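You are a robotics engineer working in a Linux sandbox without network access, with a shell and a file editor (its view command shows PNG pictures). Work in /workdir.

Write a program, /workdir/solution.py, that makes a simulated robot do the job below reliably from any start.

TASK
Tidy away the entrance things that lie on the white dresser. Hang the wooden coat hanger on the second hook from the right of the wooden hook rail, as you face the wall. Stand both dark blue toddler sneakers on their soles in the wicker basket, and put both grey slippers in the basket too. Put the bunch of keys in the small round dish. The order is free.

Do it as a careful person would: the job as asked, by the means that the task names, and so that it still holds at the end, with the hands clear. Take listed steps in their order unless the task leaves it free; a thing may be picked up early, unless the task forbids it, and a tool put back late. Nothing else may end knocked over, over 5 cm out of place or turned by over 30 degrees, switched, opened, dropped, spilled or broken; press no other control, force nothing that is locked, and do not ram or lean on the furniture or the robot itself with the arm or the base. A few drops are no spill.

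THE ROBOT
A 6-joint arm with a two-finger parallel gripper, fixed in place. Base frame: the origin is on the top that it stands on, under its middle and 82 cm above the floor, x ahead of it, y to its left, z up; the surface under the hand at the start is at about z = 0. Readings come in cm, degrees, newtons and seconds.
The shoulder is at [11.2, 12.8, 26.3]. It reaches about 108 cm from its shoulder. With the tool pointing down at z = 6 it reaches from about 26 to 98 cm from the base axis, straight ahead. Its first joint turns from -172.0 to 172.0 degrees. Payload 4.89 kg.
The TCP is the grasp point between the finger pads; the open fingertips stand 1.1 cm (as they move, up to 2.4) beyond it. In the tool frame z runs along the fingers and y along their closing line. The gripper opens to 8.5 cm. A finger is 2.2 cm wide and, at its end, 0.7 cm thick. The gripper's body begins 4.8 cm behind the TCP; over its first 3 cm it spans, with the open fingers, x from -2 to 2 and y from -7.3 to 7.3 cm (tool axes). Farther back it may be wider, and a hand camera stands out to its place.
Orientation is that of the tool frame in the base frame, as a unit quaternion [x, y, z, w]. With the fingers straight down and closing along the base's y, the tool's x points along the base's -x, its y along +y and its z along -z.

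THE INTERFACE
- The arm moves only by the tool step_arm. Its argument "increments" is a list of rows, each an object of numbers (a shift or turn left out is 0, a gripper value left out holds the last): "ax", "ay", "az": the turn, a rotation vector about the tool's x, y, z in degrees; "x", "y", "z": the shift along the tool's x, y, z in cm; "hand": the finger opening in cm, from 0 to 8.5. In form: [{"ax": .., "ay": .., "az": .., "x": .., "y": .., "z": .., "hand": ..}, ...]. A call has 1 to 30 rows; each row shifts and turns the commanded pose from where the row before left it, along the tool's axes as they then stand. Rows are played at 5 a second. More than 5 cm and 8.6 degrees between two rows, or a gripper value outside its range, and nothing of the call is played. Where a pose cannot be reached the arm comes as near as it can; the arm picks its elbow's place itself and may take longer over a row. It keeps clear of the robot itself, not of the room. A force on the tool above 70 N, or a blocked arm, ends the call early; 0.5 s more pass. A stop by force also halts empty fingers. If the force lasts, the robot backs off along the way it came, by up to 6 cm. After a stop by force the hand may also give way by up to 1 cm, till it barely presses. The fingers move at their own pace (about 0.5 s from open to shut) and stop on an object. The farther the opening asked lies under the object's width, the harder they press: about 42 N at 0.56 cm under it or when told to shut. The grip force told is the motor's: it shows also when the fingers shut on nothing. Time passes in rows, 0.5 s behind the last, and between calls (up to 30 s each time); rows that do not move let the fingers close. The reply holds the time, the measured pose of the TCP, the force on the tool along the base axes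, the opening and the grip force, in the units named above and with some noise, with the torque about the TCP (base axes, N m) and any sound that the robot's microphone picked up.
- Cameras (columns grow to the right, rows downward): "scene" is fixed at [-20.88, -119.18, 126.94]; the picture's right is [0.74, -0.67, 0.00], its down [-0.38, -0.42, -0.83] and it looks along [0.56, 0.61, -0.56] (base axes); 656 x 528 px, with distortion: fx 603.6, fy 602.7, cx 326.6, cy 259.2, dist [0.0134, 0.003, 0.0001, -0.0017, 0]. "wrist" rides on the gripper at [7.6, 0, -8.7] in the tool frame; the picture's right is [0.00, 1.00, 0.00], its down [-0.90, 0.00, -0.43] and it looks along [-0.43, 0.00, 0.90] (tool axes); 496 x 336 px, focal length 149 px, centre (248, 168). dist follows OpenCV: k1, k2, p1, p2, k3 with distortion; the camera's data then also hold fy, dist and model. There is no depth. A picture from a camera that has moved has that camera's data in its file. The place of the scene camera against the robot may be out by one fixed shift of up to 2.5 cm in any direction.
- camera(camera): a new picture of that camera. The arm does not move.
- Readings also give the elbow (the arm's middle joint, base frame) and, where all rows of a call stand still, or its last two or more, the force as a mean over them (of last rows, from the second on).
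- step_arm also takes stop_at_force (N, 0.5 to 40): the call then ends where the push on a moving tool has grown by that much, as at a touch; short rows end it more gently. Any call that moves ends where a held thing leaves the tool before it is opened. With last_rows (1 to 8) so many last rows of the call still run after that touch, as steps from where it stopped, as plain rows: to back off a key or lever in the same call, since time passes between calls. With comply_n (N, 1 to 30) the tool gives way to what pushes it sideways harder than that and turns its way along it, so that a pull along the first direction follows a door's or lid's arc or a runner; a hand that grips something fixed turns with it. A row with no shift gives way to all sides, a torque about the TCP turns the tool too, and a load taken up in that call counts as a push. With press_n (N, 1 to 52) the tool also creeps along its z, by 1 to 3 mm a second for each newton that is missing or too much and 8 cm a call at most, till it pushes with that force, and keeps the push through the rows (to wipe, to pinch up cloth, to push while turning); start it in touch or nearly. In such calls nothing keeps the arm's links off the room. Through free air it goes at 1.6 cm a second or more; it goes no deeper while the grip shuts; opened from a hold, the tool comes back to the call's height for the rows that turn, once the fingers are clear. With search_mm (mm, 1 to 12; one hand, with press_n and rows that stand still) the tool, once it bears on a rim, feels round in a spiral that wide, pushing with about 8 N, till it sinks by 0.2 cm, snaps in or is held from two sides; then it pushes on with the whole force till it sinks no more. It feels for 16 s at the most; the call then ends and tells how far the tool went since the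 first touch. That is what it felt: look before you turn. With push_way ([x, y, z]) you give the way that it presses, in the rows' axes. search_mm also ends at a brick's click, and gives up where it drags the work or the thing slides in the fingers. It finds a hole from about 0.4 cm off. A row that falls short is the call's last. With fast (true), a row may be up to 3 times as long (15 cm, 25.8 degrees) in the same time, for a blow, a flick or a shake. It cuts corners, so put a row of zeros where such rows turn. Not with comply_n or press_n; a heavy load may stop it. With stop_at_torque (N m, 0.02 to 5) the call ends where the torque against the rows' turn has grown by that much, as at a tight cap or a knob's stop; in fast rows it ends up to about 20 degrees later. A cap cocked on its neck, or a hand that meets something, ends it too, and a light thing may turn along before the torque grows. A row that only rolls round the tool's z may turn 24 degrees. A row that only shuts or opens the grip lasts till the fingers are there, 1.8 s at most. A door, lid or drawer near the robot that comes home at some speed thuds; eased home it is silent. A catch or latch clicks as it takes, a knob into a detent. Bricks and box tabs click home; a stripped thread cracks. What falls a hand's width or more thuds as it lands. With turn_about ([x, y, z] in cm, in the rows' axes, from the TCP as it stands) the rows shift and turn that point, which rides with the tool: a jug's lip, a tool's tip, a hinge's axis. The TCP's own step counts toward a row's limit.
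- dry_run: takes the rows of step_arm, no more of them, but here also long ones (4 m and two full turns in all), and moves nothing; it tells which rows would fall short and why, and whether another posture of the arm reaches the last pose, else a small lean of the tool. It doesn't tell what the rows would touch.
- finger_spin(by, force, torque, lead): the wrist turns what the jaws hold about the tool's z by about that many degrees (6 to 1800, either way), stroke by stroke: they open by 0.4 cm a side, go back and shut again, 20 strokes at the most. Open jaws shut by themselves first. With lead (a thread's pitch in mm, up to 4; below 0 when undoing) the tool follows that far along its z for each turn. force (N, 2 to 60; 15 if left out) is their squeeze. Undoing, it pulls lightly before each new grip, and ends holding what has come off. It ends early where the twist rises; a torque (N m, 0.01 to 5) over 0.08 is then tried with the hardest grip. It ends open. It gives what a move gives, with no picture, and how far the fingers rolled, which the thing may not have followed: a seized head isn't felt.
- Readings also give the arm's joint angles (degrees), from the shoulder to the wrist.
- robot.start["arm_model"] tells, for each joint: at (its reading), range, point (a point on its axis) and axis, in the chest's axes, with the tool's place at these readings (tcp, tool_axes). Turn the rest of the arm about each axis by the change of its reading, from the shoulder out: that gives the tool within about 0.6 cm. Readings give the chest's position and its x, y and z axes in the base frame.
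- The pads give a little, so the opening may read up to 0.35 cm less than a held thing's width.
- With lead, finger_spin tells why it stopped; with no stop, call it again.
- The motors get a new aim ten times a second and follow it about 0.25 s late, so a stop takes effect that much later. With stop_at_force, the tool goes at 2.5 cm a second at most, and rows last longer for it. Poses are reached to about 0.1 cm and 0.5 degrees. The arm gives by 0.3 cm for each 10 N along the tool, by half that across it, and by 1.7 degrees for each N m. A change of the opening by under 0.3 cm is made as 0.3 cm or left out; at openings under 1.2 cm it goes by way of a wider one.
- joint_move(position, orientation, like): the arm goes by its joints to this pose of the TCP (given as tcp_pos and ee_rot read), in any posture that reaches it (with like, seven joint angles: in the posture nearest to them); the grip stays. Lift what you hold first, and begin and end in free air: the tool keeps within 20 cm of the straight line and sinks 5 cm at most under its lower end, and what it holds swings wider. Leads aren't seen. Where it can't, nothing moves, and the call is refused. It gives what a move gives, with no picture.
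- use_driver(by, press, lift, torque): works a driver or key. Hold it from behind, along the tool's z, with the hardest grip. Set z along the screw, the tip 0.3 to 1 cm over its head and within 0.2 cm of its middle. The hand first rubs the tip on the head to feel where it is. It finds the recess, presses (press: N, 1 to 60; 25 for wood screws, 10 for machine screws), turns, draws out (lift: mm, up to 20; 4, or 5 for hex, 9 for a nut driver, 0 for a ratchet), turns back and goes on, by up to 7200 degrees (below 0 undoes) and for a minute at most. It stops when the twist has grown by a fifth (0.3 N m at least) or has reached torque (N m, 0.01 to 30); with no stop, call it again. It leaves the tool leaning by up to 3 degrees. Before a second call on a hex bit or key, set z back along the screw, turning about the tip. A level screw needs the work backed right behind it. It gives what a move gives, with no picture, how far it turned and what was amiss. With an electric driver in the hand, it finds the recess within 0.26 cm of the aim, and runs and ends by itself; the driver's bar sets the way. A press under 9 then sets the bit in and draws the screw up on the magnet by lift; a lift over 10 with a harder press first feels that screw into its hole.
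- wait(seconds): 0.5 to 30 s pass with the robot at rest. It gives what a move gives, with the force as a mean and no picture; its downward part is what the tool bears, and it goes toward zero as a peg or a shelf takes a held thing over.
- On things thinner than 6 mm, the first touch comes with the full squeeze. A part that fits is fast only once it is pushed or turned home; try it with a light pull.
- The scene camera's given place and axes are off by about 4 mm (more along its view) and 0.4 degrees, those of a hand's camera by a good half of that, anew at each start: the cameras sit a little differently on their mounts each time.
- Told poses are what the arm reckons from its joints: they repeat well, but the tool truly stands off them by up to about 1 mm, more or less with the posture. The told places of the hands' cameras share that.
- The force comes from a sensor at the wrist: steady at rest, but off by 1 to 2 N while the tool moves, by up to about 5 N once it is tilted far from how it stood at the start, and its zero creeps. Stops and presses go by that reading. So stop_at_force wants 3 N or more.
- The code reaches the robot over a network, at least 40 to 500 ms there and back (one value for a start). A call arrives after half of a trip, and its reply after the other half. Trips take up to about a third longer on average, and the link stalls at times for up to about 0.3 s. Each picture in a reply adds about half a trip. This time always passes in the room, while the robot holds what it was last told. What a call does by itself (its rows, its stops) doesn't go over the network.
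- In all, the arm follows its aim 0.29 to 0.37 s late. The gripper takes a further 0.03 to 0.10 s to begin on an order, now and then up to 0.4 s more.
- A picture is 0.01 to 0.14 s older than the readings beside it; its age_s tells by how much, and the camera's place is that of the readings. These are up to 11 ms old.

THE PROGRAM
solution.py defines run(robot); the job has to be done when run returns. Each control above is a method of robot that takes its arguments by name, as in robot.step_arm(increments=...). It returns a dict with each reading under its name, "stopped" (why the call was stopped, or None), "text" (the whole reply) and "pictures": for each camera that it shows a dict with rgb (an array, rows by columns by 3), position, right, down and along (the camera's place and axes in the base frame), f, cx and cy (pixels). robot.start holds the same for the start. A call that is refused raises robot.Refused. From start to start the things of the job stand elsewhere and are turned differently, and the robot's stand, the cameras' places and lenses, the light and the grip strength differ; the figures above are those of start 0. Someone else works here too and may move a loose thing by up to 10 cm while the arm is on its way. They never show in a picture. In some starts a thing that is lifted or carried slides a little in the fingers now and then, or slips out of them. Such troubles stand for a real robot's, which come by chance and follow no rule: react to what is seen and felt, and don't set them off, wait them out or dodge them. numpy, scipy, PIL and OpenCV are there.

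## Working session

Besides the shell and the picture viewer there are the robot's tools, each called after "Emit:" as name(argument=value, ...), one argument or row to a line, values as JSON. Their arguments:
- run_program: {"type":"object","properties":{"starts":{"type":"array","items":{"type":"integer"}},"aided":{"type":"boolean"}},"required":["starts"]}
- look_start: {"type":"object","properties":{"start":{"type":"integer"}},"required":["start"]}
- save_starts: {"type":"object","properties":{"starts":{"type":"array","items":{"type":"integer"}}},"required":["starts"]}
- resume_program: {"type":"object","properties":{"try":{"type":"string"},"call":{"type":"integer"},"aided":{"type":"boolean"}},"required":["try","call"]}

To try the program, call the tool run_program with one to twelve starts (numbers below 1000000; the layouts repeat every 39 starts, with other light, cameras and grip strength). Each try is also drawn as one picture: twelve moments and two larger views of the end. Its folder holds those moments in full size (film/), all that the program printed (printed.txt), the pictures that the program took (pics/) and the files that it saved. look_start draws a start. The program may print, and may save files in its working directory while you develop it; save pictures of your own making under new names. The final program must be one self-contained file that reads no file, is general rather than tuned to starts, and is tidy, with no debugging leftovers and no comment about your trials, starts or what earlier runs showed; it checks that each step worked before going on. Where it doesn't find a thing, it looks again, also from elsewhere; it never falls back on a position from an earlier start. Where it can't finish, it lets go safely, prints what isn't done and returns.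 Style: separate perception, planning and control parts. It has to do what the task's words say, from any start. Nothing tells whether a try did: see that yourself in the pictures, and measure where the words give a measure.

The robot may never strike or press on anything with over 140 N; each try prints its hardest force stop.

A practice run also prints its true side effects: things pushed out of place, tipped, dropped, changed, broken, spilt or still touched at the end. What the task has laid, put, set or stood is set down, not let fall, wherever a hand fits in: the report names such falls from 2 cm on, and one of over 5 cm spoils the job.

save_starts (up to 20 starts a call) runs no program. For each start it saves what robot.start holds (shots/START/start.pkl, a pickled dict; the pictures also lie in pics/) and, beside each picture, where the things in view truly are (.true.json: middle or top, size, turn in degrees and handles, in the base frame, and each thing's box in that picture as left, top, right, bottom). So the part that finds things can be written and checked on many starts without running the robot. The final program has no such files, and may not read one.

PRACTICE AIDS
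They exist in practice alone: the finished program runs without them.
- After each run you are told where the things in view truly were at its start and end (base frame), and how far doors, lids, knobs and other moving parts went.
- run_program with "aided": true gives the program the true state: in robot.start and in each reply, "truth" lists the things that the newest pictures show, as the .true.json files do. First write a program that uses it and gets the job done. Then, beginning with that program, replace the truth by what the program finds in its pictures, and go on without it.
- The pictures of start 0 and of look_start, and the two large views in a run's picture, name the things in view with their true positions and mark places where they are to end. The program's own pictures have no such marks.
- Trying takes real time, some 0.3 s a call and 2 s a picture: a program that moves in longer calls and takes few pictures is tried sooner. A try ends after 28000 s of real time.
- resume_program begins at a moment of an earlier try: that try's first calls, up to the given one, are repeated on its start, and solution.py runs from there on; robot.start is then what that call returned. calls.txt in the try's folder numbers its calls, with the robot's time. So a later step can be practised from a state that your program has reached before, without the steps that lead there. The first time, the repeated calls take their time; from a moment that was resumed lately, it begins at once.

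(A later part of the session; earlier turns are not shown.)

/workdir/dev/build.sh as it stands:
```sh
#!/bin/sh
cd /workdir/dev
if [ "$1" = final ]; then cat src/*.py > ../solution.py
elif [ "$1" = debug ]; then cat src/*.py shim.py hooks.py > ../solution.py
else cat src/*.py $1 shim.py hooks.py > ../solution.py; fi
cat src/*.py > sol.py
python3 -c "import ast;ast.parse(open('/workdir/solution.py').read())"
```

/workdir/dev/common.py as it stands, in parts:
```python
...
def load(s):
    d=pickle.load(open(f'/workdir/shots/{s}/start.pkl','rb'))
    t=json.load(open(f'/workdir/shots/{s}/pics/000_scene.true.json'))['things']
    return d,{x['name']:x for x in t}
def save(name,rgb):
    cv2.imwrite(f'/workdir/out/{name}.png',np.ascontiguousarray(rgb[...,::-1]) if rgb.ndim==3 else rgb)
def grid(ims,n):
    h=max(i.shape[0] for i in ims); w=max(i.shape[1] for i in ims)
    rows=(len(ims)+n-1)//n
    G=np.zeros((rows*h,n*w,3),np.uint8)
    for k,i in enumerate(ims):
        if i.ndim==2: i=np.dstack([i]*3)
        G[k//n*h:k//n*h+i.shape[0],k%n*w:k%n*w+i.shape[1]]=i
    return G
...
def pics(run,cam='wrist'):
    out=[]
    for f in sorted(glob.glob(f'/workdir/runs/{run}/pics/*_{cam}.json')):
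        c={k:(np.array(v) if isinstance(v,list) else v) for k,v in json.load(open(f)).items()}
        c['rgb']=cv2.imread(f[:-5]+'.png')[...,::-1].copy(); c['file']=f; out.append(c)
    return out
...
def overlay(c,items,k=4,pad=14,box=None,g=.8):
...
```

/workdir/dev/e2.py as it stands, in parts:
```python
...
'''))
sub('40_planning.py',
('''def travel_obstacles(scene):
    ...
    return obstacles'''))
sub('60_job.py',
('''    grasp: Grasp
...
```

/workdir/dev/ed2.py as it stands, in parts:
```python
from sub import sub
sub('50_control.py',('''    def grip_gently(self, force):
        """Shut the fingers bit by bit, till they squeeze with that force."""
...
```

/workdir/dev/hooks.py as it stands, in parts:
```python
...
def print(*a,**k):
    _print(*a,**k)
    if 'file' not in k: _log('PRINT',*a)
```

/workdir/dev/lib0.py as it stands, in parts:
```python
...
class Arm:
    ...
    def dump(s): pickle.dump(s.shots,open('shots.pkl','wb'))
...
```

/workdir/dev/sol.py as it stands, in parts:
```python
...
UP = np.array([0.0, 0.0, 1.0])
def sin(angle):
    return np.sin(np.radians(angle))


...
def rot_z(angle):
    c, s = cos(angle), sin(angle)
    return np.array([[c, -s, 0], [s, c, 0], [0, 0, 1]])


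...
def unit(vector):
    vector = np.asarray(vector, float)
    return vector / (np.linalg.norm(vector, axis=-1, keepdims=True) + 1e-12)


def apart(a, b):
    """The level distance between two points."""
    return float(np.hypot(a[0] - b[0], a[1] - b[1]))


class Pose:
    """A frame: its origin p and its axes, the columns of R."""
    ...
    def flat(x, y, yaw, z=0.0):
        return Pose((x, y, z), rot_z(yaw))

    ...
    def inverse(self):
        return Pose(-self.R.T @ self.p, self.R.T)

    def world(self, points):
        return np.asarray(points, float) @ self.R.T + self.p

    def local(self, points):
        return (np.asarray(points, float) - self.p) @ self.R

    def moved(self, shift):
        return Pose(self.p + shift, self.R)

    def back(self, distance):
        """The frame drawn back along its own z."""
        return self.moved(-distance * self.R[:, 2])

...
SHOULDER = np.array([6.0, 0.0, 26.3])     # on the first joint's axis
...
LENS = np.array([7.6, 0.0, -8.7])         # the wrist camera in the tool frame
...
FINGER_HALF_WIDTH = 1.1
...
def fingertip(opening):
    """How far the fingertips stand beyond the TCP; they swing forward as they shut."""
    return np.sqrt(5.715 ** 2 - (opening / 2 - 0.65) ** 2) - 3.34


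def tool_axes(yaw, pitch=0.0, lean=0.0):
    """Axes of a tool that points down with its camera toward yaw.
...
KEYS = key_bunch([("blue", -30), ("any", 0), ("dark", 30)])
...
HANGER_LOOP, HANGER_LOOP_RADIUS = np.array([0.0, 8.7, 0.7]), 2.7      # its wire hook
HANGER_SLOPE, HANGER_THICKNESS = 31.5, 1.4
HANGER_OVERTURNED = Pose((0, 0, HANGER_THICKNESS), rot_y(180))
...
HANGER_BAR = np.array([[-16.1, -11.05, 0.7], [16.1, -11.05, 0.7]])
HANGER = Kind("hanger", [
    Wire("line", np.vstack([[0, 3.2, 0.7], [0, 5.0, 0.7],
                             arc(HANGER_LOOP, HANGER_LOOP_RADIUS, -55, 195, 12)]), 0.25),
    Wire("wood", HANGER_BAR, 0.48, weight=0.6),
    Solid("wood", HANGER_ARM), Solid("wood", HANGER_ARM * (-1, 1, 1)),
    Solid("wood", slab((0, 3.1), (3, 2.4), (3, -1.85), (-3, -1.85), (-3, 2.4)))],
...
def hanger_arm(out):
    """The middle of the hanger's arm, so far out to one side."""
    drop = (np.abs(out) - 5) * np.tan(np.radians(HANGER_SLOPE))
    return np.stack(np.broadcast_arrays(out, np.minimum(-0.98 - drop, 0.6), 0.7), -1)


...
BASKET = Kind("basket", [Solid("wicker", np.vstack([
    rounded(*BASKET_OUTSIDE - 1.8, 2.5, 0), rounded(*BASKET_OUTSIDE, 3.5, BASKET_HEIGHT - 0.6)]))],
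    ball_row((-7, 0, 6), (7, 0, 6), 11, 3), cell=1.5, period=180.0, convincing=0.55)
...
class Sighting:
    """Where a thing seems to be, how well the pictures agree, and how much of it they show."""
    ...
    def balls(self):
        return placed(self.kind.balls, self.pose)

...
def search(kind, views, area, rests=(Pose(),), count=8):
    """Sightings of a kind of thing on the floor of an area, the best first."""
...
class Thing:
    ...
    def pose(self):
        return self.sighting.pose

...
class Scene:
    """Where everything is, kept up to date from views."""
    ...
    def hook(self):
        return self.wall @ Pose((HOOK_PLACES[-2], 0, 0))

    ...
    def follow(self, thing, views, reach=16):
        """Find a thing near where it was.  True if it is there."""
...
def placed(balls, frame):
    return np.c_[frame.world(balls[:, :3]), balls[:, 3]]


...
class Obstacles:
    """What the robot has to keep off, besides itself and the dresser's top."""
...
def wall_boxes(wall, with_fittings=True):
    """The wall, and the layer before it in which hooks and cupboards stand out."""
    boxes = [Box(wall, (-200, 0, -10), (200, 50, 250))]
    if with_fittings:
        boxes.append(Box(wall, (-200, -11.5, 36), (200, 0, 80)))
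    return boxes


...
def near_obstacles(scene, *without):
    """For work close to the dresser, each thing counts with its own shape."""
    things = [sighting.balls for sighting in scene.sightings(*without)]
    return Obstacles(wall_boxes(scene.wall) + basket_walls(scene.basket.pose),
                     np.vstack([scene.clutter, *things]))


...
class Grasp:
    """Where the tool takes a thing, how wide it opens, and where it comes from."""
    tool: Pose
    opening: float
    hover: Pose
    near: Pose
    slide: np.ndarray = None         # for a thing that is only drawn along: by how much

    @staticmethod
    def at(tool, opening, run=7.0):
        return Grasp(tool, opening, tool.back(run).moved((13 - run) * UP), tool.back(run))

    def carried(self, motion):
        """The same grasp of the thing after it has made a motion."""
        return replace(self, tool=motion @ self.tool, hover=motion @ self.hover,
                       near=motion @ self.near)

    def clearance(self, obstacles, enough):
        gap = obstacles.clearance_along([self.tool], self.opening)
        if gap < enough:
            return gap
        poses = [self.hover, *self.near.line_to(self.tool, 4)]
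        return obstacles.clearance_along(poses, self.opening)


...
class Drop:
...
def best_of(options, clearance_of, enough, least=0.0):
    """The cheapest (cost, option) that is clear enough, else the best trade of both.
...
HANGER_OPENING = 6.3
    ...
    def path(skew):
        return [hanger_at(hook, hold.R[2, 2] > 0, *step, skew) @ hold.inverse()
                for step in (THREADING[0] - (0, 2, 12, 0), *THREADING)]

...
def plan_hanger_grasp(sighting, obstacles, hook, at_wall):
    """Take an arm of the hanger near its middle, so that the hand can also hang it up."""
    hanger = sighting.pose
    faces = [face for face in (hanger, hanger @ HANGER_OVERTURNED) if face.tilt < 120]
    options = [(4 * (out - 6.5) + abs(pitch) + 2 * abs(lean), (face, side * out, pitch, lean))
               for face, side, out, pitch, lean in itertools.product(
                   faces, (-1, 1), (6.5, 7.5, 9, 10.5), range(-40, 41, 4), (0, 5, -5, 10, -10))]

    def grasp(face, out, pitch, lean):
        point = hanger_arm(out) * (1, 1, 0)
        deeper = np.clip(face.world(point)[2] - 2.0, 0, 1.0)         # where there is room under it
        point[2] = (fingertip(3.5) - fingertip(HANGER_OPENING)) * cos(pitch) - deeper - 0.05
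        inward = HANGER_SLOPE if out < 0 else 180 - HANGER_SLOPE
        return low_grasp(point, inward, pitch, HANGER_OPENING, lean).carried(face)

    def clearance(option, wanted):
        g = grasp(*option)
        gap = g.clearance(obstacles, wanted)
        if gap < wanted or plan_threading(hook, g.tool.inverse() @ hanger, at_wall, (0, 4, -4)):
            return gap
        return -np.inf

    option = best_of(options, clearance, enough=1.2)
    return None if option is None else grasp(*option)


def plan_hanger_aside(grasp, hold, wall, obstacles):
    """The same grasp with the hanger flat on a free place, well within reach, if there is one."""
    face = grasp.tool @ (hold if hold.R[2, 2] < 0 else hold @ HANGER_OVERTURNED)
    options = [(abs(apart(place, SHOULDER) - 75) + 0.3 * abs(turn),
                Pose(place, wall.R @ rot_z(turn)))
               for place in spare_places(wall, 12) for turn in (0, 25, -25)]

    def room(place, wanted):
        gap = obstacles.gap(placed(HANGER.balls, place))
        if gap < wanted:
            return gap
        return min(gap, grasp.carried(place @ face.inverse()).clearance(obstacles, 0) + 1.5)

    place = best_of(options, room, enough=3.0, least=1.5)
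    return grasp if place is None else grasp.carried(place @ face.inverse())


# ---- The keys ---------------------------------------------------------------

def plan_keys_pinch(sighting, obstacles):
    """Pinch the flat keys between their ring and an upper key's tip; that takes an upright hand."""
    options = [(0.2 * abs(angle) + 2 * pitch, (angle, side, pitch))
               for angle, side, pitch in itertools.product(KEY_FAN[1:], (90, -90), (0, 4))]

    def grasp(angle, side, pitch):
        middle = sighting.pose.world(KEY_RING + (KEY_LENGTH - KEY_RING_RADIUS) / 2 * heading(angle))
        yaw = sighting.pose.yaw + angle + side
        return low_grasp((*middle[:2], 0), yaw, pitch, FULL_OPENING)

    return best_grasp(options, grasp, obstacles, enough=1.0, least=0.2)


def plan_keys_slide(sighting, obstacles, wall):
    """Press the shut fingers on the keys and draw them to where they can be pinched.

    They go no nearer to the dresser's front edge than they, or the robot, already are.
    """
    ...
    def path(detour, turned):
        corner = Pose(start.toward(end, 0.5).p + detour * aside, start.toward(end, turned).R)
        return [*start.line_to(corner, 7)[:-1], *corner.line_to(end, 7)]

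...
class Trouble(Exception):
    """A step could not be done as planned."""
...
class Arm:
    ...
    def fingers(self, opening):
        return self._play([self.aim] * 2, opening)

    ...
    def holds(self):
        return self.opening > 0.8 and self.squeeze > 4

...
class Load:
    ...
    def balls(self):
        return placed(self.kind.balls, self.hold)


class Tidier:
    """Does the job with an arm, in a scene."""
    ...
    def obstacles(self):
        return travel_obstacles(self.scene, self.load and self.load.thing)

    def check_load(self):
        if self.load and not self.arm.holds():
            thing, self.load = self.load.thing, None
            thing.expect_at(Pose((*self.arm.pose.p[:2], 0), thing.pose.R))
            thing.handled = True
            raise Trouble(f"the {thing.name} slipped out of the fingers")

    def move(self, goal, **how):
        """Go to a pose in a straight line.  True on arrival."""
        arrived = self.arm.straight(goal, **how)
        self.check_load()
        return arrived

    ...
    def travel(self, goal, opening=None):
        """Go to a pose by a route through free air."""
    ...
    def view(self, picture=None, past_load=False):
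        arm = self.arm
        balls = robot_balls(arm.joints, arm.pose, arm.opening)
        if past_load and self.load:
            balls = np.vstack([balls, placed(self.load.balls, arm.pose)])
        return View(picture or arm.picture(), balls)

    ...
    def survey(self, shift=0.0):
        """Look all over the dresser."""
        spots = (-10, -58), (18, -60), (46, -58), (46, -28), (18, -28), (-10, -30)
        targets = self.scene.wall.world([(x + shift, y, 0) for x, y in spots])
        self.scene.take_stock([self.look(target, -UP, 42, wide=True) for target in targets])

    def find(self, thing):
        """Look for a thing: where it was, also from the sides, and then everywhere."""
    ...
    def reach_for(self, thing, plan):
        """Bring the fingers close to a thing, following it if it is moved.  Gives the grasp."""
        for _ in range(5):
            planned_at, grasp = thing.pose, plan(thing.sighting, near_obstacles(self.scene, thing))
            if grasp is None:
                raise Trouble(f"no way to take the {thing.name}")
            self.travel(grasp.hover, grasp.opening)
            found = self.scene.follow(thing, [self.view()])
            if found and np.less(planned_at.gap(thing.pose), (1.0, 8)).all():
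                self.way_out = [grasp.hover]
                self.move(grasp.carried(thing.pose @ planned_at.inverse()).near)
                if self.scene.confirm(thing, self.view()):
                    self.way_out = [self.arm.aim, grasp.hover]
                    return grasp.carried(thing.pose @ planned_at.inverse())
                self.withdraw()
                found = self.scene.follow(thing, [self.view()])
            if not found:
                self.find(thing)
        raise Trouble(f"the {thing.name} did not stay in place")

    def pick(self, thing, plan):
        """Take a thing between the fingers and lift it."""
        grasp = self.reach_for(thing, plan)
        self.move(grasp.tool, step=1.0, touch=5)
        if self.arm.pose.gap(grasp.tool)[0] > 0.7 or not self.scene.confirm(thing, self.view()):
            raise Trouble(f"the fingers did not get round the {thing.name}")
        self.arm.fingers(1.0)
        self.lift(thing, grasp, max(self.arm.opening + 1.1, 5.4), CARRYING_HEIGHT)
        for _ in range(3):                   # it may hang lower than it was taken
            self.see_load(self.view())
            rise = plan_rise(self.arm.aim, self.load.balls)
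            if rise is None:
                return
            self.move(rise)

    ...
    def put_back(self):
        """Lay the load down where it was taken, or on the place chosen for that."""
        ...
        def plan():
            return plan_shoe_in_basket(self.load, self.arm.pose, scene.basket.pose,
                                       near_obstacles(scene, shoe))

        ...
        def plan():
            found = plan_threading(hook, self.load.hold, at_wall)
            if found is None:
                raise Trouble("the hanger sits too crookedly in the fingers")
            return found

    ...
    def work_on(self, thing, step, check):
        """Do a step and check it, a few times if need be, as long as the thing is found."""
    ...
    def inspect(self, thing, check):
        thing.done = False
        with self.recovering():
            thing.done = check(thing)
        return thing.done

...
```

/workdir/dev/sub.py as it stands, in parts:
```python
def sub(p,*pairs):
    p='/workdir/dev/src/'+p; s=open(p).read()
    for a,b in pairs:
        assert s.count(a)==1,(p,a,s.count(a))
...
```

View /workdir/out/a.png

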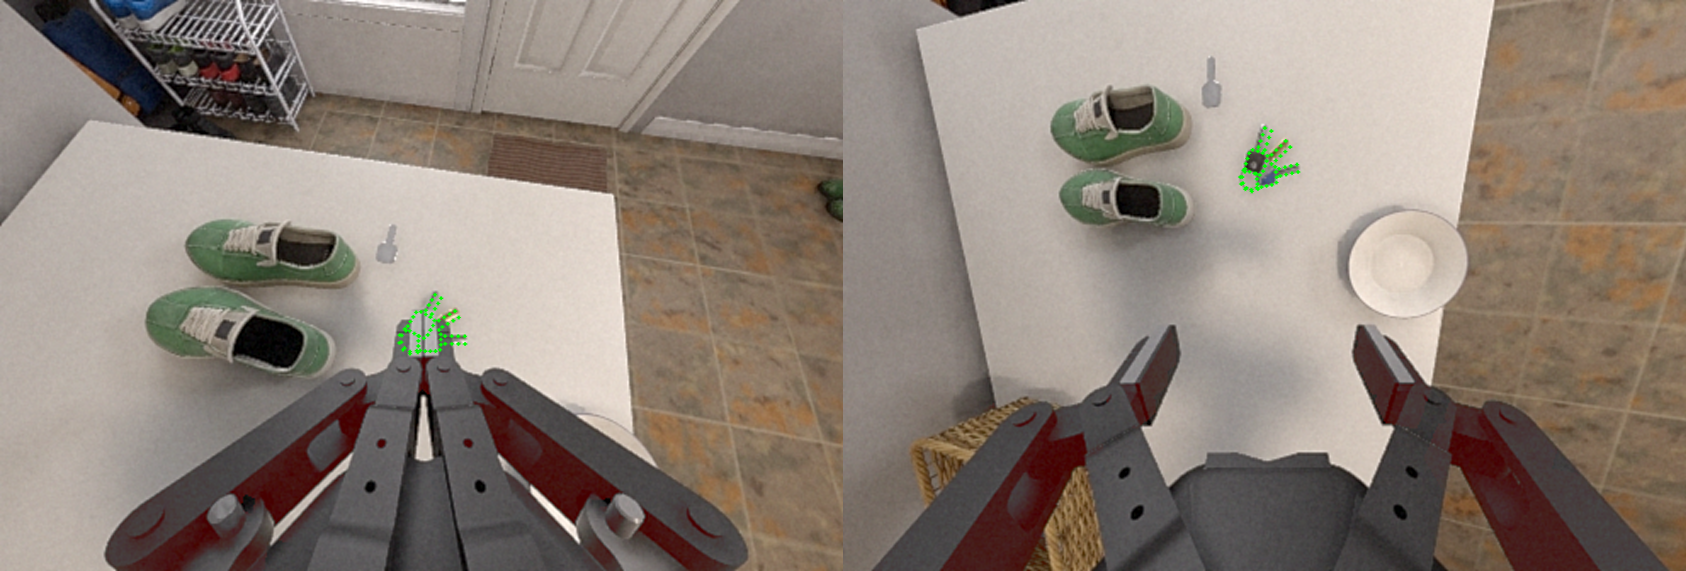

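```bash
cd /workdir/dev; python3 - <<'E'
import glob,pickle,re,numpy as np,os
import sol
tot=0
for d in sorted(glob.glob('/workdir/runs/0[12][0-9]_*/')):
    if not os.path.exists(d+'log.txt'): continue
    L=open(d+'log.txt').read().split('\n')
    if not any('plan_hanger_grasp' in l for l in L): continue
    tot+=1
    for i,l in enumerate(L):
        if 'hanger slipped' in l:
            n=int(l.split(']')[0][1:])
            S=pickle.load(open(d+'shots.pkl','rb'))
            T={}
            for c in S:
                for x in c['truth'] or []:
                    if c['call']<=n or x['name'] not in ('wooden hanger',): T.setdefault(x['name'],x)
            after=[x for c in S if c['call']>n for x in c['truth'] or [] if x['name']=='wooden hanger']
            hk=T['fourth hook rail hook']; H=sol.Pose.flat(*hk['top'][:2],hk['yaw'])
            st=[m for m in L[max(0,i-6):i] if 'STOP' in m]
            m=re.search(r'(\S+<\S+) \[([^\]]*)\]',st[-1]) if st else None
            at=H.local(np.array(m.group(2).split(),float)).round() if m else None
            a=after[0] if after else None
            print(d.split('/')[-2],n,m and m.group(1)[-45:],'tcp',at,'-> ',a and (H.local(a['centre']).round(),a['yaw']-hk['yaw'],a.get('tilt')), L[-2][-30:])
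print(tot)
E
cat t38.py | head -60; cat x_fall.py
```

```text
012_start0 239 straight<move<withdraw<lift tcp [ 23. -11.  10.] ->  (array([29., -9.,  1.]), 4.0, 0) [328] PRINT Not done: slipper.
013_start2 114 straight<move<withdraw<lift tcp [ 36. -11.  16.] ->  (array([31., -9.,  1.]), 0.0, 0) INT Everything is tidied away.
017_start7 109 straight<move<withdraw<lift tcp [ 21. -11.  15.] ->  (array([31., -9.,  1.]), -3.0, 0) INT Everything is tidied away.
017_start8 162 along<travel<hang_hanger<work_on tcp [ 22. -15.  17.] ->  (array([ 29., -10.,   1.]), 3.0, 0) [302] PRINT Not done: slipper.
018_start8 134 along<travel<hang_hanger<work_on tcp [ 19. -43.  28.] ->  (array([ 17., -37.,   1.]), 77.0, 2) [487] PRINT Not done: keys.
022_start14 105 straight<move<withdraw<lift tcp [ 23. -10.  10.] ->  (array([29., -9.,  1.]), 4.0, 0) INT Everything is tidied away.
022_start16 110 along<travel<hang_hanger<work_on tcp [ -8. -19.  61.] ->  (array([ -3., -12.,  12.]), -20.0, 21) er, sneaker, slipper, slipper.
022_start5 121 straight<move<withdraw<lift tcp [ 24. -10.  11.] ->  (array([29., -9.,  1.]), 4.0, 0) INT Everything is tidied away.
022_start5 146 straight<move<withdraw<lift tcp [ 24. -10.  15.] ->  (array([28., -9.,  1.]), 6.0, 0) INT Everything is tidied away.
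023_start10 111 None tcp None ->  (array([  5., -22.,  13.]), 182.0, 18)  PRINT Not done: hanger, keys.
023_start10 146 None tcp None ->  (array([  2., -38.,   6.]), 111.0, 40)  PRINT Not done: hanger, keys.
023_start10 189 None tcp None ->  (array([  7., -26.,  15.]), 71.0, 73)  PRINT Not done: hanger, keys.
023_start17 150 None tcp None ->  (array([ -0., -30.,   9.]), -2.0, 50)  PRINT Not done: hanger, keys.
023_start17 186 None tcp None ->  (array([ 10., -10.,  14.]), 4.0, 35)  PRINT Not done: hanger, keys.
023_start17 242 None tcp None ->  (array([  2., -20.,  14.]), 10.0, 0)  PRINT Not done: hanger, keys.
023_start17 275 along<travel<thread_hanger<hang_hanger tcp [ -7. -21.  44.] ->  (array([-28., -33.,   3.]), -27.0, 165)  PRINT Not done: hanger, keys.
023_start21 162 None tcp None ->  (array([  6., -40.,   1.]), -13.0, 0)  PRINT Not done: hanger, keys.
023_start6 113 None tcp None ->  (array([ 19., -24.,   1.]), -1.0, 2) [214] PRINT Not done: keys.
023_start6 165 straight<move<thread_hanger<hang_hanger tcp [  6. -11.  63.] ->  (array([ 27., -18.,   1.]), -84.0, 0) [214] PRINT Not done: keys.
026_start66 117 straight<move<withdraw<lift tcp [ 21. -12.   8.] ->  (array([ 30., -10.,   1.]), -3.0, 0) INT Everything is tidied away.
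026_start67 170 along<travel<thread_hanger<hang_hanger tcp [  1. -29.  35.] ->  (array([ -4., -22.,  11.]), 217.0, 26) INT Everything is tidied away.
026_start67 296 along<travel<thread_hanger<hang_hanger tcp [ -6. -19.  49.] ->  (array([-14.,  -9.,  13.]), 157.0, 143) INT Everything is tidied away.
026_start69 126 straight<move<withdraw<lift tcp [ 22. -11.  13.] ->  (array([28., -8.,  1.]), 1.0, 0) INT Everything is tidied away.
026_start70 118 straight<move<withdraw<lift tcp [ 22. -11.  10.] ->  (array([29., -9.,  1.]), 0.0, 0) INT Everything is tidied away.
027_start46 117 straight<move<withdraw<lift tcp [ 21. -12.  14.] ->  (array([ 28., -10.,   1.]), 3.0, 0) INT Everything is tidied away.
027_start46 152 straight<move<pick<hang_hanger tcp [ 20. -14.  21.] ->  (array([30., -9.,  1.]), 2.0, 0) INT Everything is tidied away.
029_start137 112 straight<move<withdraw<lift tcp [ 22. -10.  17.] ->  (array([27., -7.,  1.]), 8.0, 0) INT Everything is tidied away.
029_start137 143 straight<move<withdraw<lift tcp [20. -9. 13.] ->  (array([28., -6.,  1.]), 6.0, 0) INT Everything is tidied away.
66
import sys,pickle,time
from common import *
from sol import *
import sol
from multiprocessing import Pool
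G=pickle.load(open('fallen.pkl','rb'))
def job(i):
    g=G[i]; V=[view(c) for c in g['views']]; h=g['h']
    sc=Scene(); sc.wall=g['wall']; sc.basket.sighting=Sighting(BASKET,Pose.flat(*g['basket'].p[:2],g['basket'].yaw),1,1); sc.hanger.handled=True
    sc.is_background=lambda s:False
    sc.hanger.sighting=Sighting(HANGER,Pose((h['centre'][0]+6,h['centre'][1]-5,0)),1,1)
    t0=time.time(); ok=sc.follow(sc.hanger,V,reach=36); s=sc.hanger.sighting
    err=np.linalg.norm(s.pose.world((0,0,.7))-h['centre'])
    return '%d %s %d t%d z%d | %s %.2f e%.1f y%d t%d floor %.1f %.1fs'%(i,g['run'],g['views'][2]['call'],h['tilt'],h['centre'][2],ok,s.score,err,wrap(s.pose.yaw-h['yaw']),s.pose.tilt-h['tilt'],s.floor,time.time()-t0)
if __name__=='__main__':
    with Pool(2) as P: print('\n'.join(P.map(job,range(len(G)))))


# ---------------- practice only: let things fall on purpose ----------------
_FALLS={'sneaker':2,'slipper':2,'hanger':0,'keys':0}
_ONLY_SHOES=True
_rng=np.random.default_rng(1); _left={}; _T=[None]; _budget=[None]
_init=Tidier.__init__
def _init2(s,r):
    global _rng
    _init(s,r); _T[0]=s; _rng=np.random.default_rng(int(abs(r.start['pictures']['wrist']['rgb'].astype(int).sum()))%100000)
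Tidier.__init__=_init2
_play0=Arm._play
def _play1(s,poses,opening=None,touch=None):
    t=_T[0]
    if t is None or t.load is None: _budget[0]=None
    elif _left.setdefault(t.load.thing,_FALLS[t.load.thing.name])>0 and touch is None and opening is None:
        if _budget[0] is None: _budget[0]=_rng.uniform(6,32)
        for i,(a,b) in enumerate(zip([s.aim,*poses],poses)):
            _budget[0]-=a.gap(b)[0]
            if _budget[0]<0:
                _left[t.load.thing]-=1; _budget[0]=None
                if i: _play0(s,poses[:i])
                _play0(s,(poses[i:i+3]+[poses[-1]]*3)[:3] if i+3>len(poses) else poses[i:i+3],8.5)
                s.rest(1.0); s.fingers(0); _log('FALL',t.load.thing.name,s.pose.p.round(1)); return False
    return _play0(s,poses,opening,touch)
Arm._play=_play1
if _ONLY_SHOES:
    def _tidy(s):
        s.find_basket(); s.find_wall(); s.survey()
        for _ in range(2):
            for shoe in s.scene.shoes:
                if not shoe.done: s.work_on(shoe,s.stow_shoe,s.check_shoe)
    Tidier.tidy=_tidy
```

```bash
cd /workdir/dev; cat > t50.py <<'E'
from common import *
import sol
from sol import *
P=pics('028_start135')
def prep(c,width=8.5):
    cam=Pose(c['position'],np.c_[c['right'],c['down'],c['along']])
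    ax=np.c_[(0,1,0),unit((-0.9,0,-0.43)),unit((-0.43,0,0.9))]
    t=cam@Pose(LENS,ax).inverse()
    c['tcp']=t.p; c['quat']=Rotation.from_matrix(t.R).as_quat(); c['width']=width; return c
if __name__=='__main__':
    C=[prep(c) for c in P[-4:]]
    V=[view(c) for c in C]
    sc=Scene(); sc.wall=Pose((69-13.93,59.4+5.5,0)); sc.basket.sighting=Sighting(BASKET,Pose.flat(62,45,0),1,1); sc.hanger.handled=True
    sc.is_background=lambda s:False
    sc.hanger.sighting=Sighting(HANGER,Pose((62,45,0)),1,1)
    ok=sc.follow(sc.hanger,V,reach=36); s=sc.hanger.sighting
    print(ok,s.score,s.pose.world((0,0,.7)).round(1),s.pose.yaw,s.pose.tilt,s.pose.R.round(2))
    print(s.pose.world([hanger_arm(-17),hanger_arm(17),*HANGER_BAR,HANGER_LOOP]).round(1))
    ims=[overlay(c,[(HANGER,s.pose,(0,255,0))],k=700,pad=30,g=.65) for c in C]
    save('a',grid(ims,2))
E
python3 t50.py
```

```text
True 0.5609791097816936 [59.6 46.2  7.9] 162.4273234868728 140.1172890843917 [[-0.95  0.15 -0.29]
 [ 0.3   0.76 -0.57]
 [ 0.13 -0.63 -0.77]]
[[74.4 34.7 10.9]
 [42.3 44.9 15.4]
 [73.1 32.9 12.7]
 [42.7 42.5 17. ]
 [61.  52.8  2.4]]
```

View /workdir/out/a.png

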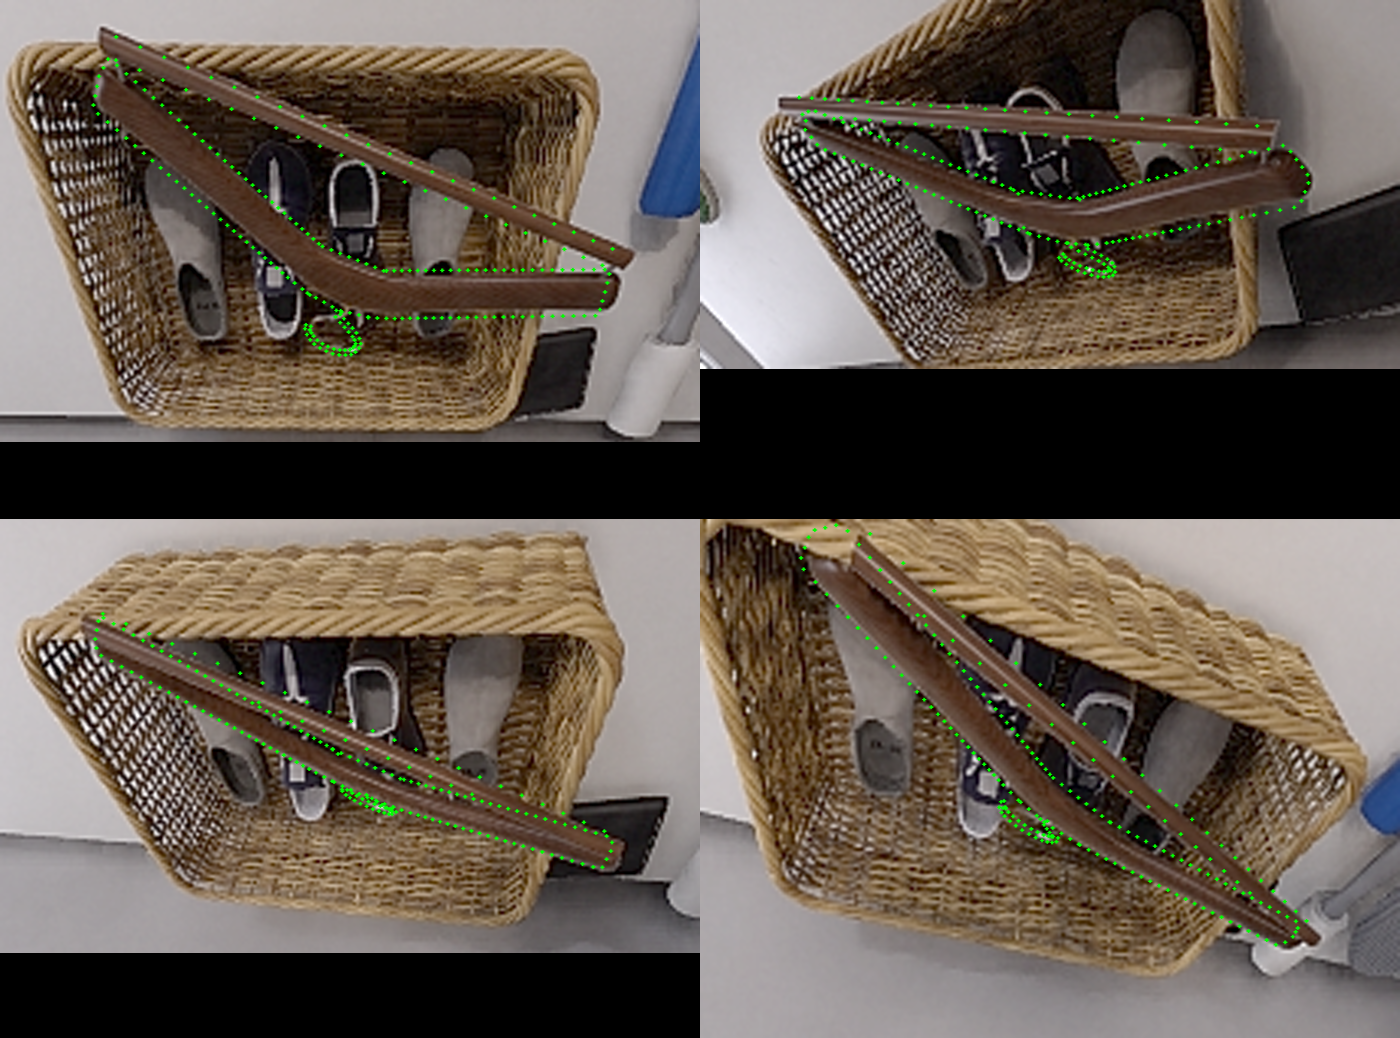

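```bash
cd /workdir/dev; cat sub.py; python3 - <<'E'
from sub import sub
sub('40_planning.py',
('''    slide: np.ndarray = None         # for a thing that is only drawn along: by how much
''','''    slide: np.ndarray = None         # for a thing that is only drawn along: by how much
    makeshift: bool = False          # it only serves to lay the thing down better
'''),
('''    option = best_of(options, clearance, enough=1.2)
    return None if option is None else grasp(*option)


def plan_hanger_aside(grasp, hold, wall, obstacles):
    """The same grasp with the hanger flat on a free place, well within reach, if there is one."""
    face = grasp.tool @ (hold if hold.R[2, 2] < 0 else hold @ HANGER_OVERTURNED)
    options = [(abs(apart(place, SHOULDER) - 75) + 0.3 * abs(turn),
                Pose(place, wall.R @ rot_z(turn)))
               for place in spare_places(wall, 12) for turn in (0, 25, -25)]

    def room(place, wanted):
        gap = obstacles.gap(placed(HANGER.balls, place))
        if gap < wanted:
            return gap
        return min(gap, grasp.carried(place @ face.inverse()).clearance(obstacles, 0) + 1.5)

    place = best_of(options, room, enough=3.0, least=1.5)
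    return grasp if place is None else grasp.carried(place @ face.inverse())
''','''    option = best_of(options, clearance, enough=1.2)
    return plan_hanger_rescue(sighting, obstacles) if option is None else grasp(*option)


def plan_hanger_rescue(sighting, obstacles):
    """Take a hanger that lies awkwardly by any part of its wood that the fingers get round."""
    parts = [(8 + 2 * abs(x), HANGER_BAR.mean(0) + (x, 0, 0), 0, 15) for x in range(-12, 13, 3)]
    parts += [(3 * (out - 6), hanger_arm(side * out), -side * HANGER_SLOPE, 90)
              for side in (-1, 1) for out in (6, 9, 12, 15)]
    options = []
    for (cost, point, along, step), flip, pitch in itertools.product(
            parts, (0, 180), range(-45, 46, 15)):
        for roll in range(0, 360, step):
            tool = sighting.pose @ Pose(point, tool_axes(along + flip, pitch, roll))
            tips = np.abs(tool.R[2]) @ (FINGER_HALF_WIDTH, HANGER_OPENING / 2 + 0.7, fingertip(2))
            short = max(0, tips - tool.p[2])                     # the dresser keeps it back
            if tool.tilt > 100 and short < 1.8 * -tool.R[2, 2]:
                options.append((cost + 0.3 * abs(pitch) + 20 * abs(sin(roll)) - 0.2 * tool.tilt,
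                                tool.back(short / -tool.R[2, 2])))

    def clearance(tool, wanted):
        rest = sighting.balls[np.linalg.norm(sighting.balls[:, :3] - tool.p, axis=1) > 5]
        return Grasp.at(tool, HANGER_OPENING).clearance(
            replace(obstacles, balls=np.vstack([obstacles.balls, rest])), wanted)

    tool = best_of(options, clearance, enough=1.8, least=0.2)
    return None if tool is None else replace(Grasp.at(tool, HANGER_OPENING), makeshift=True)


def plan_hanger_aside(hold, wall, obstacles):
    """The grasp that lays the held hanger on a free place, as flat as the hand allows, or None."""
    face = hold if hold.R[2, 2] < 0 else hold @ HANGER_OVERTURNED
    tool = face.inverse()
    excess = max(0.0, 130 - tool.tilt)
    tipped = Pose(R=Rotation.from_rotvec(excess * unit(np.cross(UP, tool.R[:, 2])),
                                         degrees=True).as_matrix())
    tipped = tipped.moved(-tipped.world(np.vstack([HANGER.corners, HANGER_LOOP]))[:, 2].min() * UP)
    options = [(abs(apart(place, SHOULDER) - 75) + 0.3 * abs(turn),
                Pose(place, wall.R @ rot_z(turn)))
               for place in spare_places(wall, 12) for turn in range(-175, 176, 25)]

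    def grasp(place):
        return Grasp.at(place @ tipped @ tool, HANGER_OPENING, run=5.0)

    def room(place, wanted):
        gap = obstacles.gap(placed(HANGER.balls, place))
        return gap if gap < wanted else min(gap, grasp(place).clearance(obstacles, 0) + 1.5)

    place = best_of(options, room, enough=3.0, least=1.5)
    return None if place is None else grasp(place)
'''))
sub('50_control.py',('return self.opening > 0.8 and','return self.opening > 0.35 and'))
sub('60_job.py',
('''        for _ in range(5):
            planned_at, grasp = thing.pose, plan(thing.sighting, near_obstacles(self.scene, thing))
            if grasp is None:
                raise Trouble(f"no way to take the {thing.name}")
            self.travel(grasp.hover, grasp.opening)
            found = self.scene.follow(thing, [self.view()])
            if found and np.less(planned_at.gap(thing.pose), (1.0, 8)).all():
                self.way_out = [grasp.hover]
                self.move(grasp.carried(thing.pose @ planned_at.inverse()).near)
''','''        def stayed():
            return np.less(planned_at.gap(thing.pose), (1.0, 8)).all()

        hidden = False                       # seen in its place, though not from over the grasp
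        for _ in range(5):
            planned_at, grasp = thing.pose, plan(thing.sighting, near_obstacles(self.scene, thing))
            if grasp is None:
                raise Trouble(f"no way to take the {thing.name}")
            self.travel(grasp.hover, max(grasp.opening, 6.0))    # shut fingers block the view
            found = self.scene.follow(thing, [self.view()])
            if (found or hidden) and stayed():
                self.way_out = [grasp.hover]
                near = grasp.carried(thing.pose @ planned_at.inverse()).near
                self.move(near, opening=grasp.opening)
'''),
('''            if not found:
                self.find(thing)
        raise Trouble(f"the {thing.name} did not stay in place")
''','''            if not found:
                self.find(thing)
                hidden = stayed()
        raise Trouble(f"the {thing.name} did not stay in place")
'''),
('self.arm.fingers(1.0)\n','self.arm.fingers(0.0)\n'),
('''        load = self.load
        load.free_opening = HANGER_OPENING
        load.grasp = plan_hanger_aside(load.grasp, load.first_hold, self.scene.wall,
                                       near_obstacles(self.scene, hanger))
''','''        load, taken = self.load, self.load.grasp
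        load.free_opening = HANGER_OPENING
        load.grasp = plan_hanger_aside(load.first_hold, self.scene.wall,
                                       near_obstacles(self.scene, hanger)) or taken
        if taken.makeshift:
            return self.put_back()
'''))
E
sh build.sh debug; cat > t51.py <<'E'
import pickle,time
from common import *
from sol import *
from t50 import P,prep
from multiprocessing import Pool
import os
if not os.path.exists('fposes.pkl'):
    G=pickle.load(open('fallen.pkl','rb'))
    G.append(dict(run='028_135',views=[prep(c) for c in P[-4:]],wall=Pose((69-13.93,59.4+5.5,0)),basket=Pose.flat(62,45,0),h=dict(centre=(59,45.7,8.4))))
    def fit(i):
        g=G[i]; V=[view(c) for c in g['views']]; h=g['h']
        sc=Scene(); sc.wall=g['wall']; sc.basket.sighting=Sighting(BASKET,Pose.flat(*g['basket'].p[:2],g['basket'].yaw),1,1); sc.hanger.handled=True
        sc.is_background=lambda s:False
        sc.hanger.sighting=Sighting(HANGER,Pose((h['centre'][0]+6,h['centre'][1]-5,0)),1,1)
        ok=sc.follow(sc.hanger,V,reach=36); p=sc.hanger.pose
        return (g['run'],sc.wall.p,sc.wall.R,sc.basket.pose.p,sc.basket.pose.R,p.p,p.R) if ok and np.linalg.norm(p.world((0,0,.7))-h['centre'])<3 else None
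    with Pool(2) as Q: pickle.dump([r for r in Q.map(fit,range(len(G))) if r],open('fposes.pkl','wb'))
for run,wp,wR,bp,bR,hp,hR in pickle.load(open('fposes.pkl','rb')):
    sc=Scene(); sc.wall=Pose(wp,wR); B=Pose(bp,bR); sc.basket.sighting=Sighting(BASKET,B,1,1)
    for th,x in zip(sc.shoes,(-11,11,-3.7,3.7)): th.sighting=Sighting(th.kinds[0],B@Pose.flat(x,0,90,0.8),1,1)
    s=Sighting(HANGER,Pose(hp,hR),1,1); ob=near_obstacles(sc,sc.hanger)
    t=time.time(); g=plan_hanger_grasp(s,ob,sc.hook,Obstacles(wall_boxes(sc.wall,False))); t1=time.time()-t
    r=plan_hanger_rescue(s,ob)
    out='%s at %s tilt %.0f | %s %.1fs'%(run[-9:],sc.hook.local(hp).round(),s.pose.tilt,g and ('rescue' if g.makeshift else 'direct'),t1)
    if r:
        hold=r.tool.inverse()@s.pose; t=time.time(); a=plan_hanger_aside(hold,sc.wall,ob)
        out+=' | r %s rel %.0f tool %.0f gap %.1f'%(s.pose.local(r.tool.p).round(),hold.tilt,180-r.tool.tilt,r.clearance(ob,-9))
        out+=' aside %s %.1fs'%(a and '%s t%.0f h%.0f y%.0f'%(sc.wall.local(a.tool.p).round(),180-a.tool.tilt,(a.tool@hold).tilt,(sc.wall.inverse()@a.tool@hold).yaw),time.time()-t)
    print(out)
E
python3 t51.py
```

```text
def sub(p,*pairs):
    p='/workdir/dev/src/'+p; s=open(p).read()
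    for a,b in pairs:
        assert s.count(a)==1,(p,a,s.count(a))
        s=s.replace(a,b)
    open(p,'w').write(s)
3_start10 at [  5. -27.  11.] tilt 19 | direct 0.1s | r [  0. -11.   1.] rel 165 tool 23 gap 2.2 aside [ 19. -59.   1.] t15 h0 y-25 0.1s
3_start17 at [ 33. -12.   0.] tilt 0 | direct 0.0s
3_start17 at [  0. -35.   8.] tilt 46 | direct 0.0s | r [ 9. -3.  1.] rel 180 tool 46 gap 2.1 aside [ 39. -56.   1.] t0 h0 y0 0.0s
3_start17 at [  9. -16.  15.] tilt 145 | direct 0.0s | r [-6. -2.  1.] rel 30 tool 17 gap 2.2 aside [ 30. -48.   1.] t30 h180 y180 0.1s
3_start17 at [  2. -25.  13.] tilt 3 | direct 0.3s | r [15. -7.  1.] rel 180 tool 3 gap 4.2 aside [ 45. -60.   1.] t0 h0 y0 0.0s
3_start17 at [-28. -38.   3.] tilt 165 | direct 0.0s | r [-6. -2.  1.] rel 0 tool 15 gap 4.5 aside [ 33. -42.   1.] t0 h180 y-180 0.0s
3_start21 at [ 27. -16.   0.] tilt 0 | direct 0.1s | r [-6. -2.  2.] rel 180 tool 0 gap 2.3 aside [ 27. -50.   2.] t0 h0 y0 0.0s
3_start21 at [  6. -45.   0.] tilt 0 | direct 0.0s | r [-6. -2.  2.] rel 180 tool 0 gap 4.6 aside [ 27. -50.   2.] t0 h0 y-0 0.0s
3_start21 at [  6. -44.   0.] tilt 0 | direct 0.0s | r [ 6. -2.  2.] rel 180 tool 0 gap 4.6 aside [ 39. -50.   2.] t0 h0 y-0 0.0s
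3_start21 at [  6. -43.   0.] tilt 0 | direct 0.0s | r [ 6. -2.  2.] rel 180 tool 0 gap 4.6 aside [ 39. -50.   2.] t0 h0 y0 0.0s
3_start21 at [  6. -42.   0.] tilt 0 | direct 0.0s | r [ 6. -2.  2.] rel 180 tool 0 gap 4.6 aside [ 39. -50.   2.] t0 h0 y-0 0.0s
23_start6 at [ 18. -30.   0.] tilt 0 | direct 0.0s | r [ 6. -2.  2.] rel 180 tool 0 gap 4.6 aside [ 42. -34.   2.] t0 h0 y-0 0.0s
23_start6 at [ 27. -23.   0.] tilt 0 | direct 0.0s | r [ 6. -2.  2.] rel 180 tool 0 gap 4.6 aside [ 42. -34.   2.] t0 h0 y-0 0.0s
028_135 at [ -9. -18.   8.] tilt 140 | rescue 0.8s | r [ -0. -11.   1.] rel 21 tool 33 gap 1.5 aside [ 24. -58.   1.] t21 h180 y180 0.2s
```

```bash
cd /workdir/dev; cat > x_resume.py <<'E'


# ---------------- practice only ----------------
def _tidy(s):
    sc=s.scene
    sc.wall=Pose((69-13.93,59.4+5.5,0)); sc.basket.sighting=Sighting(BASKET,Pose.flat(62,45,0),1,1)
    for th,(x,y,a) in zip(sc.shoes,((51,45.1,-86),(73.4,45.4,-87),(58.6,44.8,93),(65.4,44.4,-90))):
        th.sighting=Sighting(th.kinds[0],Pose.flat(x,y,a,0.8),1,1); th.done=th.handled=True
    sc.hanger.handled=True; sc.hanger.sighting=Sighting(HANGER,Pose((62,45,0)),1,1)
    sc.keys.sighting=Sighting(KEYS,Pose((110.4,2.5,1)),1,1)
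    s.survey()
    s.inspect(sc.hanger,s.check_hanger)
    s.work_on(sc.hanger,s.hang_hanger,s.check_hanger)
    for th in sc.shoes: s.inspect(th,s.check_shoe)
Tidier.tidy=_tidy
E
sh build.sh x_resume.py; grep -n camera ../runs/028_start135/calls.txt | sed -n '60,100p' | tr '\n' ';'
```

```text
150:150 314.1 s camera;152:152 327.4 s camera;154:154 329.1 s camera;156:156 335.1 s camera;159:159 342.6 s camera;161:161 345.1 s camera;163:163 347.5 s camera;165:165 350.9 s camera;167:167 353.2 s camera;169:169 355.0 s camera;171:171 357.5 s camera;173:173 369.0 s camera;176:176 378.8 s camera;178:178 381.4 s camera;180:180 383.5 s camera;186:186 392.6 s camera;189:189 402.5 s camera;191:191 405.1 s camera;193:193 407.5 s camera;202:202 422.1 s camera;208:208 431.8 s camera;210:210 433.2 s camera;212:212 438.7 s camera;214:214 441.1 s camera;216:216 443.5 s camera;218:218 446.9 s camera;220:220 449.4 s camera;222:222 451.9 s camera;224:224 454.0 s camera;226:226 466.5 s camera;228:228 468.2 s camera;230:230 474.4 s camera;233:233 481.5 s camera;235:235 483.9 s camera;237:237 486.3 s camera;239:239 489.7 s camera;241:241 492.1 s camera;243:243 493.8 s camera;245:245 496.4 s camera;247:247 509.0 s camera;249:249 510.7 s camera;
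```

Emit:
resume_program(
  try="028_start135",
  call=176,
  aided=true,
)

```text
start 135: the program ran to its end; ended at 615 s after 108 calls; force stops 0; side effects: none; picture: runs/030_start135/film.png
truly, at the start (base frame, cm): wooden hanger middle [98.1, 50.6, 0.7], turned 0.0 degrees; fourth hook rail hook top [69.0, 59.4, 66.8], turned 0.0 degrees; right toddler sneaker middle [38.9, 0.8, 3.6], turned 121.0 degrees; basket top [62.0, 45.0, 0.8], turned 0.0 degrees; left toddler sneaker middle [56.6, 9.2, 3.6], turned -89.0 degrees; left kids slipper middle [74.1, 27.6, 2.3], turned 179.0 degrees; right kids slipper middle [85.0, 8.7, 2.2], turned -118.0 degrees; bunch of keys middle [92.3, 34.0, 0.3], turned -4.0 degrees; key dish top [110.7, 2.4, 0.8], turned 73.0 degrees
truly, at the end (base frame, cm): wooden hanger middle [69.0, 60.6, 55.3], turned 7.0 degrees; fourth hook rail hook top [69.0, 59.4, 66.8], turned 0.0 degrees; right toddler sneaker middle [58.6, 44.8, 4.4], turned 93.0 degrees; basket top [62.0, 45.0, 0.8], turned 0.0 degrees; left toddler sneaker middle [65.4, 44.3, 4.4], turned -90.0 degrees; left kids slipper middle [51.0, 45.1, 3.1], turned -86.0 degrees; right kids slipper middle [73.4, 45.4, 3.0], turned -87.0 degrees; bunch of keys middle [92.3, 34.0, 0.3], turned -4.0 degrees; key dish top [110.7, 2.4, 0.8], turned 73.0 degrees; hat basket middle [62.0, 45.0, 6.5], turned 0.0 degrees; folding umbrella middle [31.8, 29.5, 2.6], turned 90.0 degrees; wallet middle [38.0, 57.5, 0.9], turned 10.0 degrees
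truly, parts that move: key cabinet door turns from 0 (shut) to 105 (open) degrees: 0 at the start, 0 to 0 on the way, 0 at the end; top right hall dresser drawer slides from 0 (shut) to 633 (open) mm: 0 at the start, 0 to 0 on the way, 0 at the end; middle right hall dresser drawer slides from 0 (shut) to 633 (open) mm: 0 at the start, 0 to 0 on the way, 0 at the end
Not done: keys.
```

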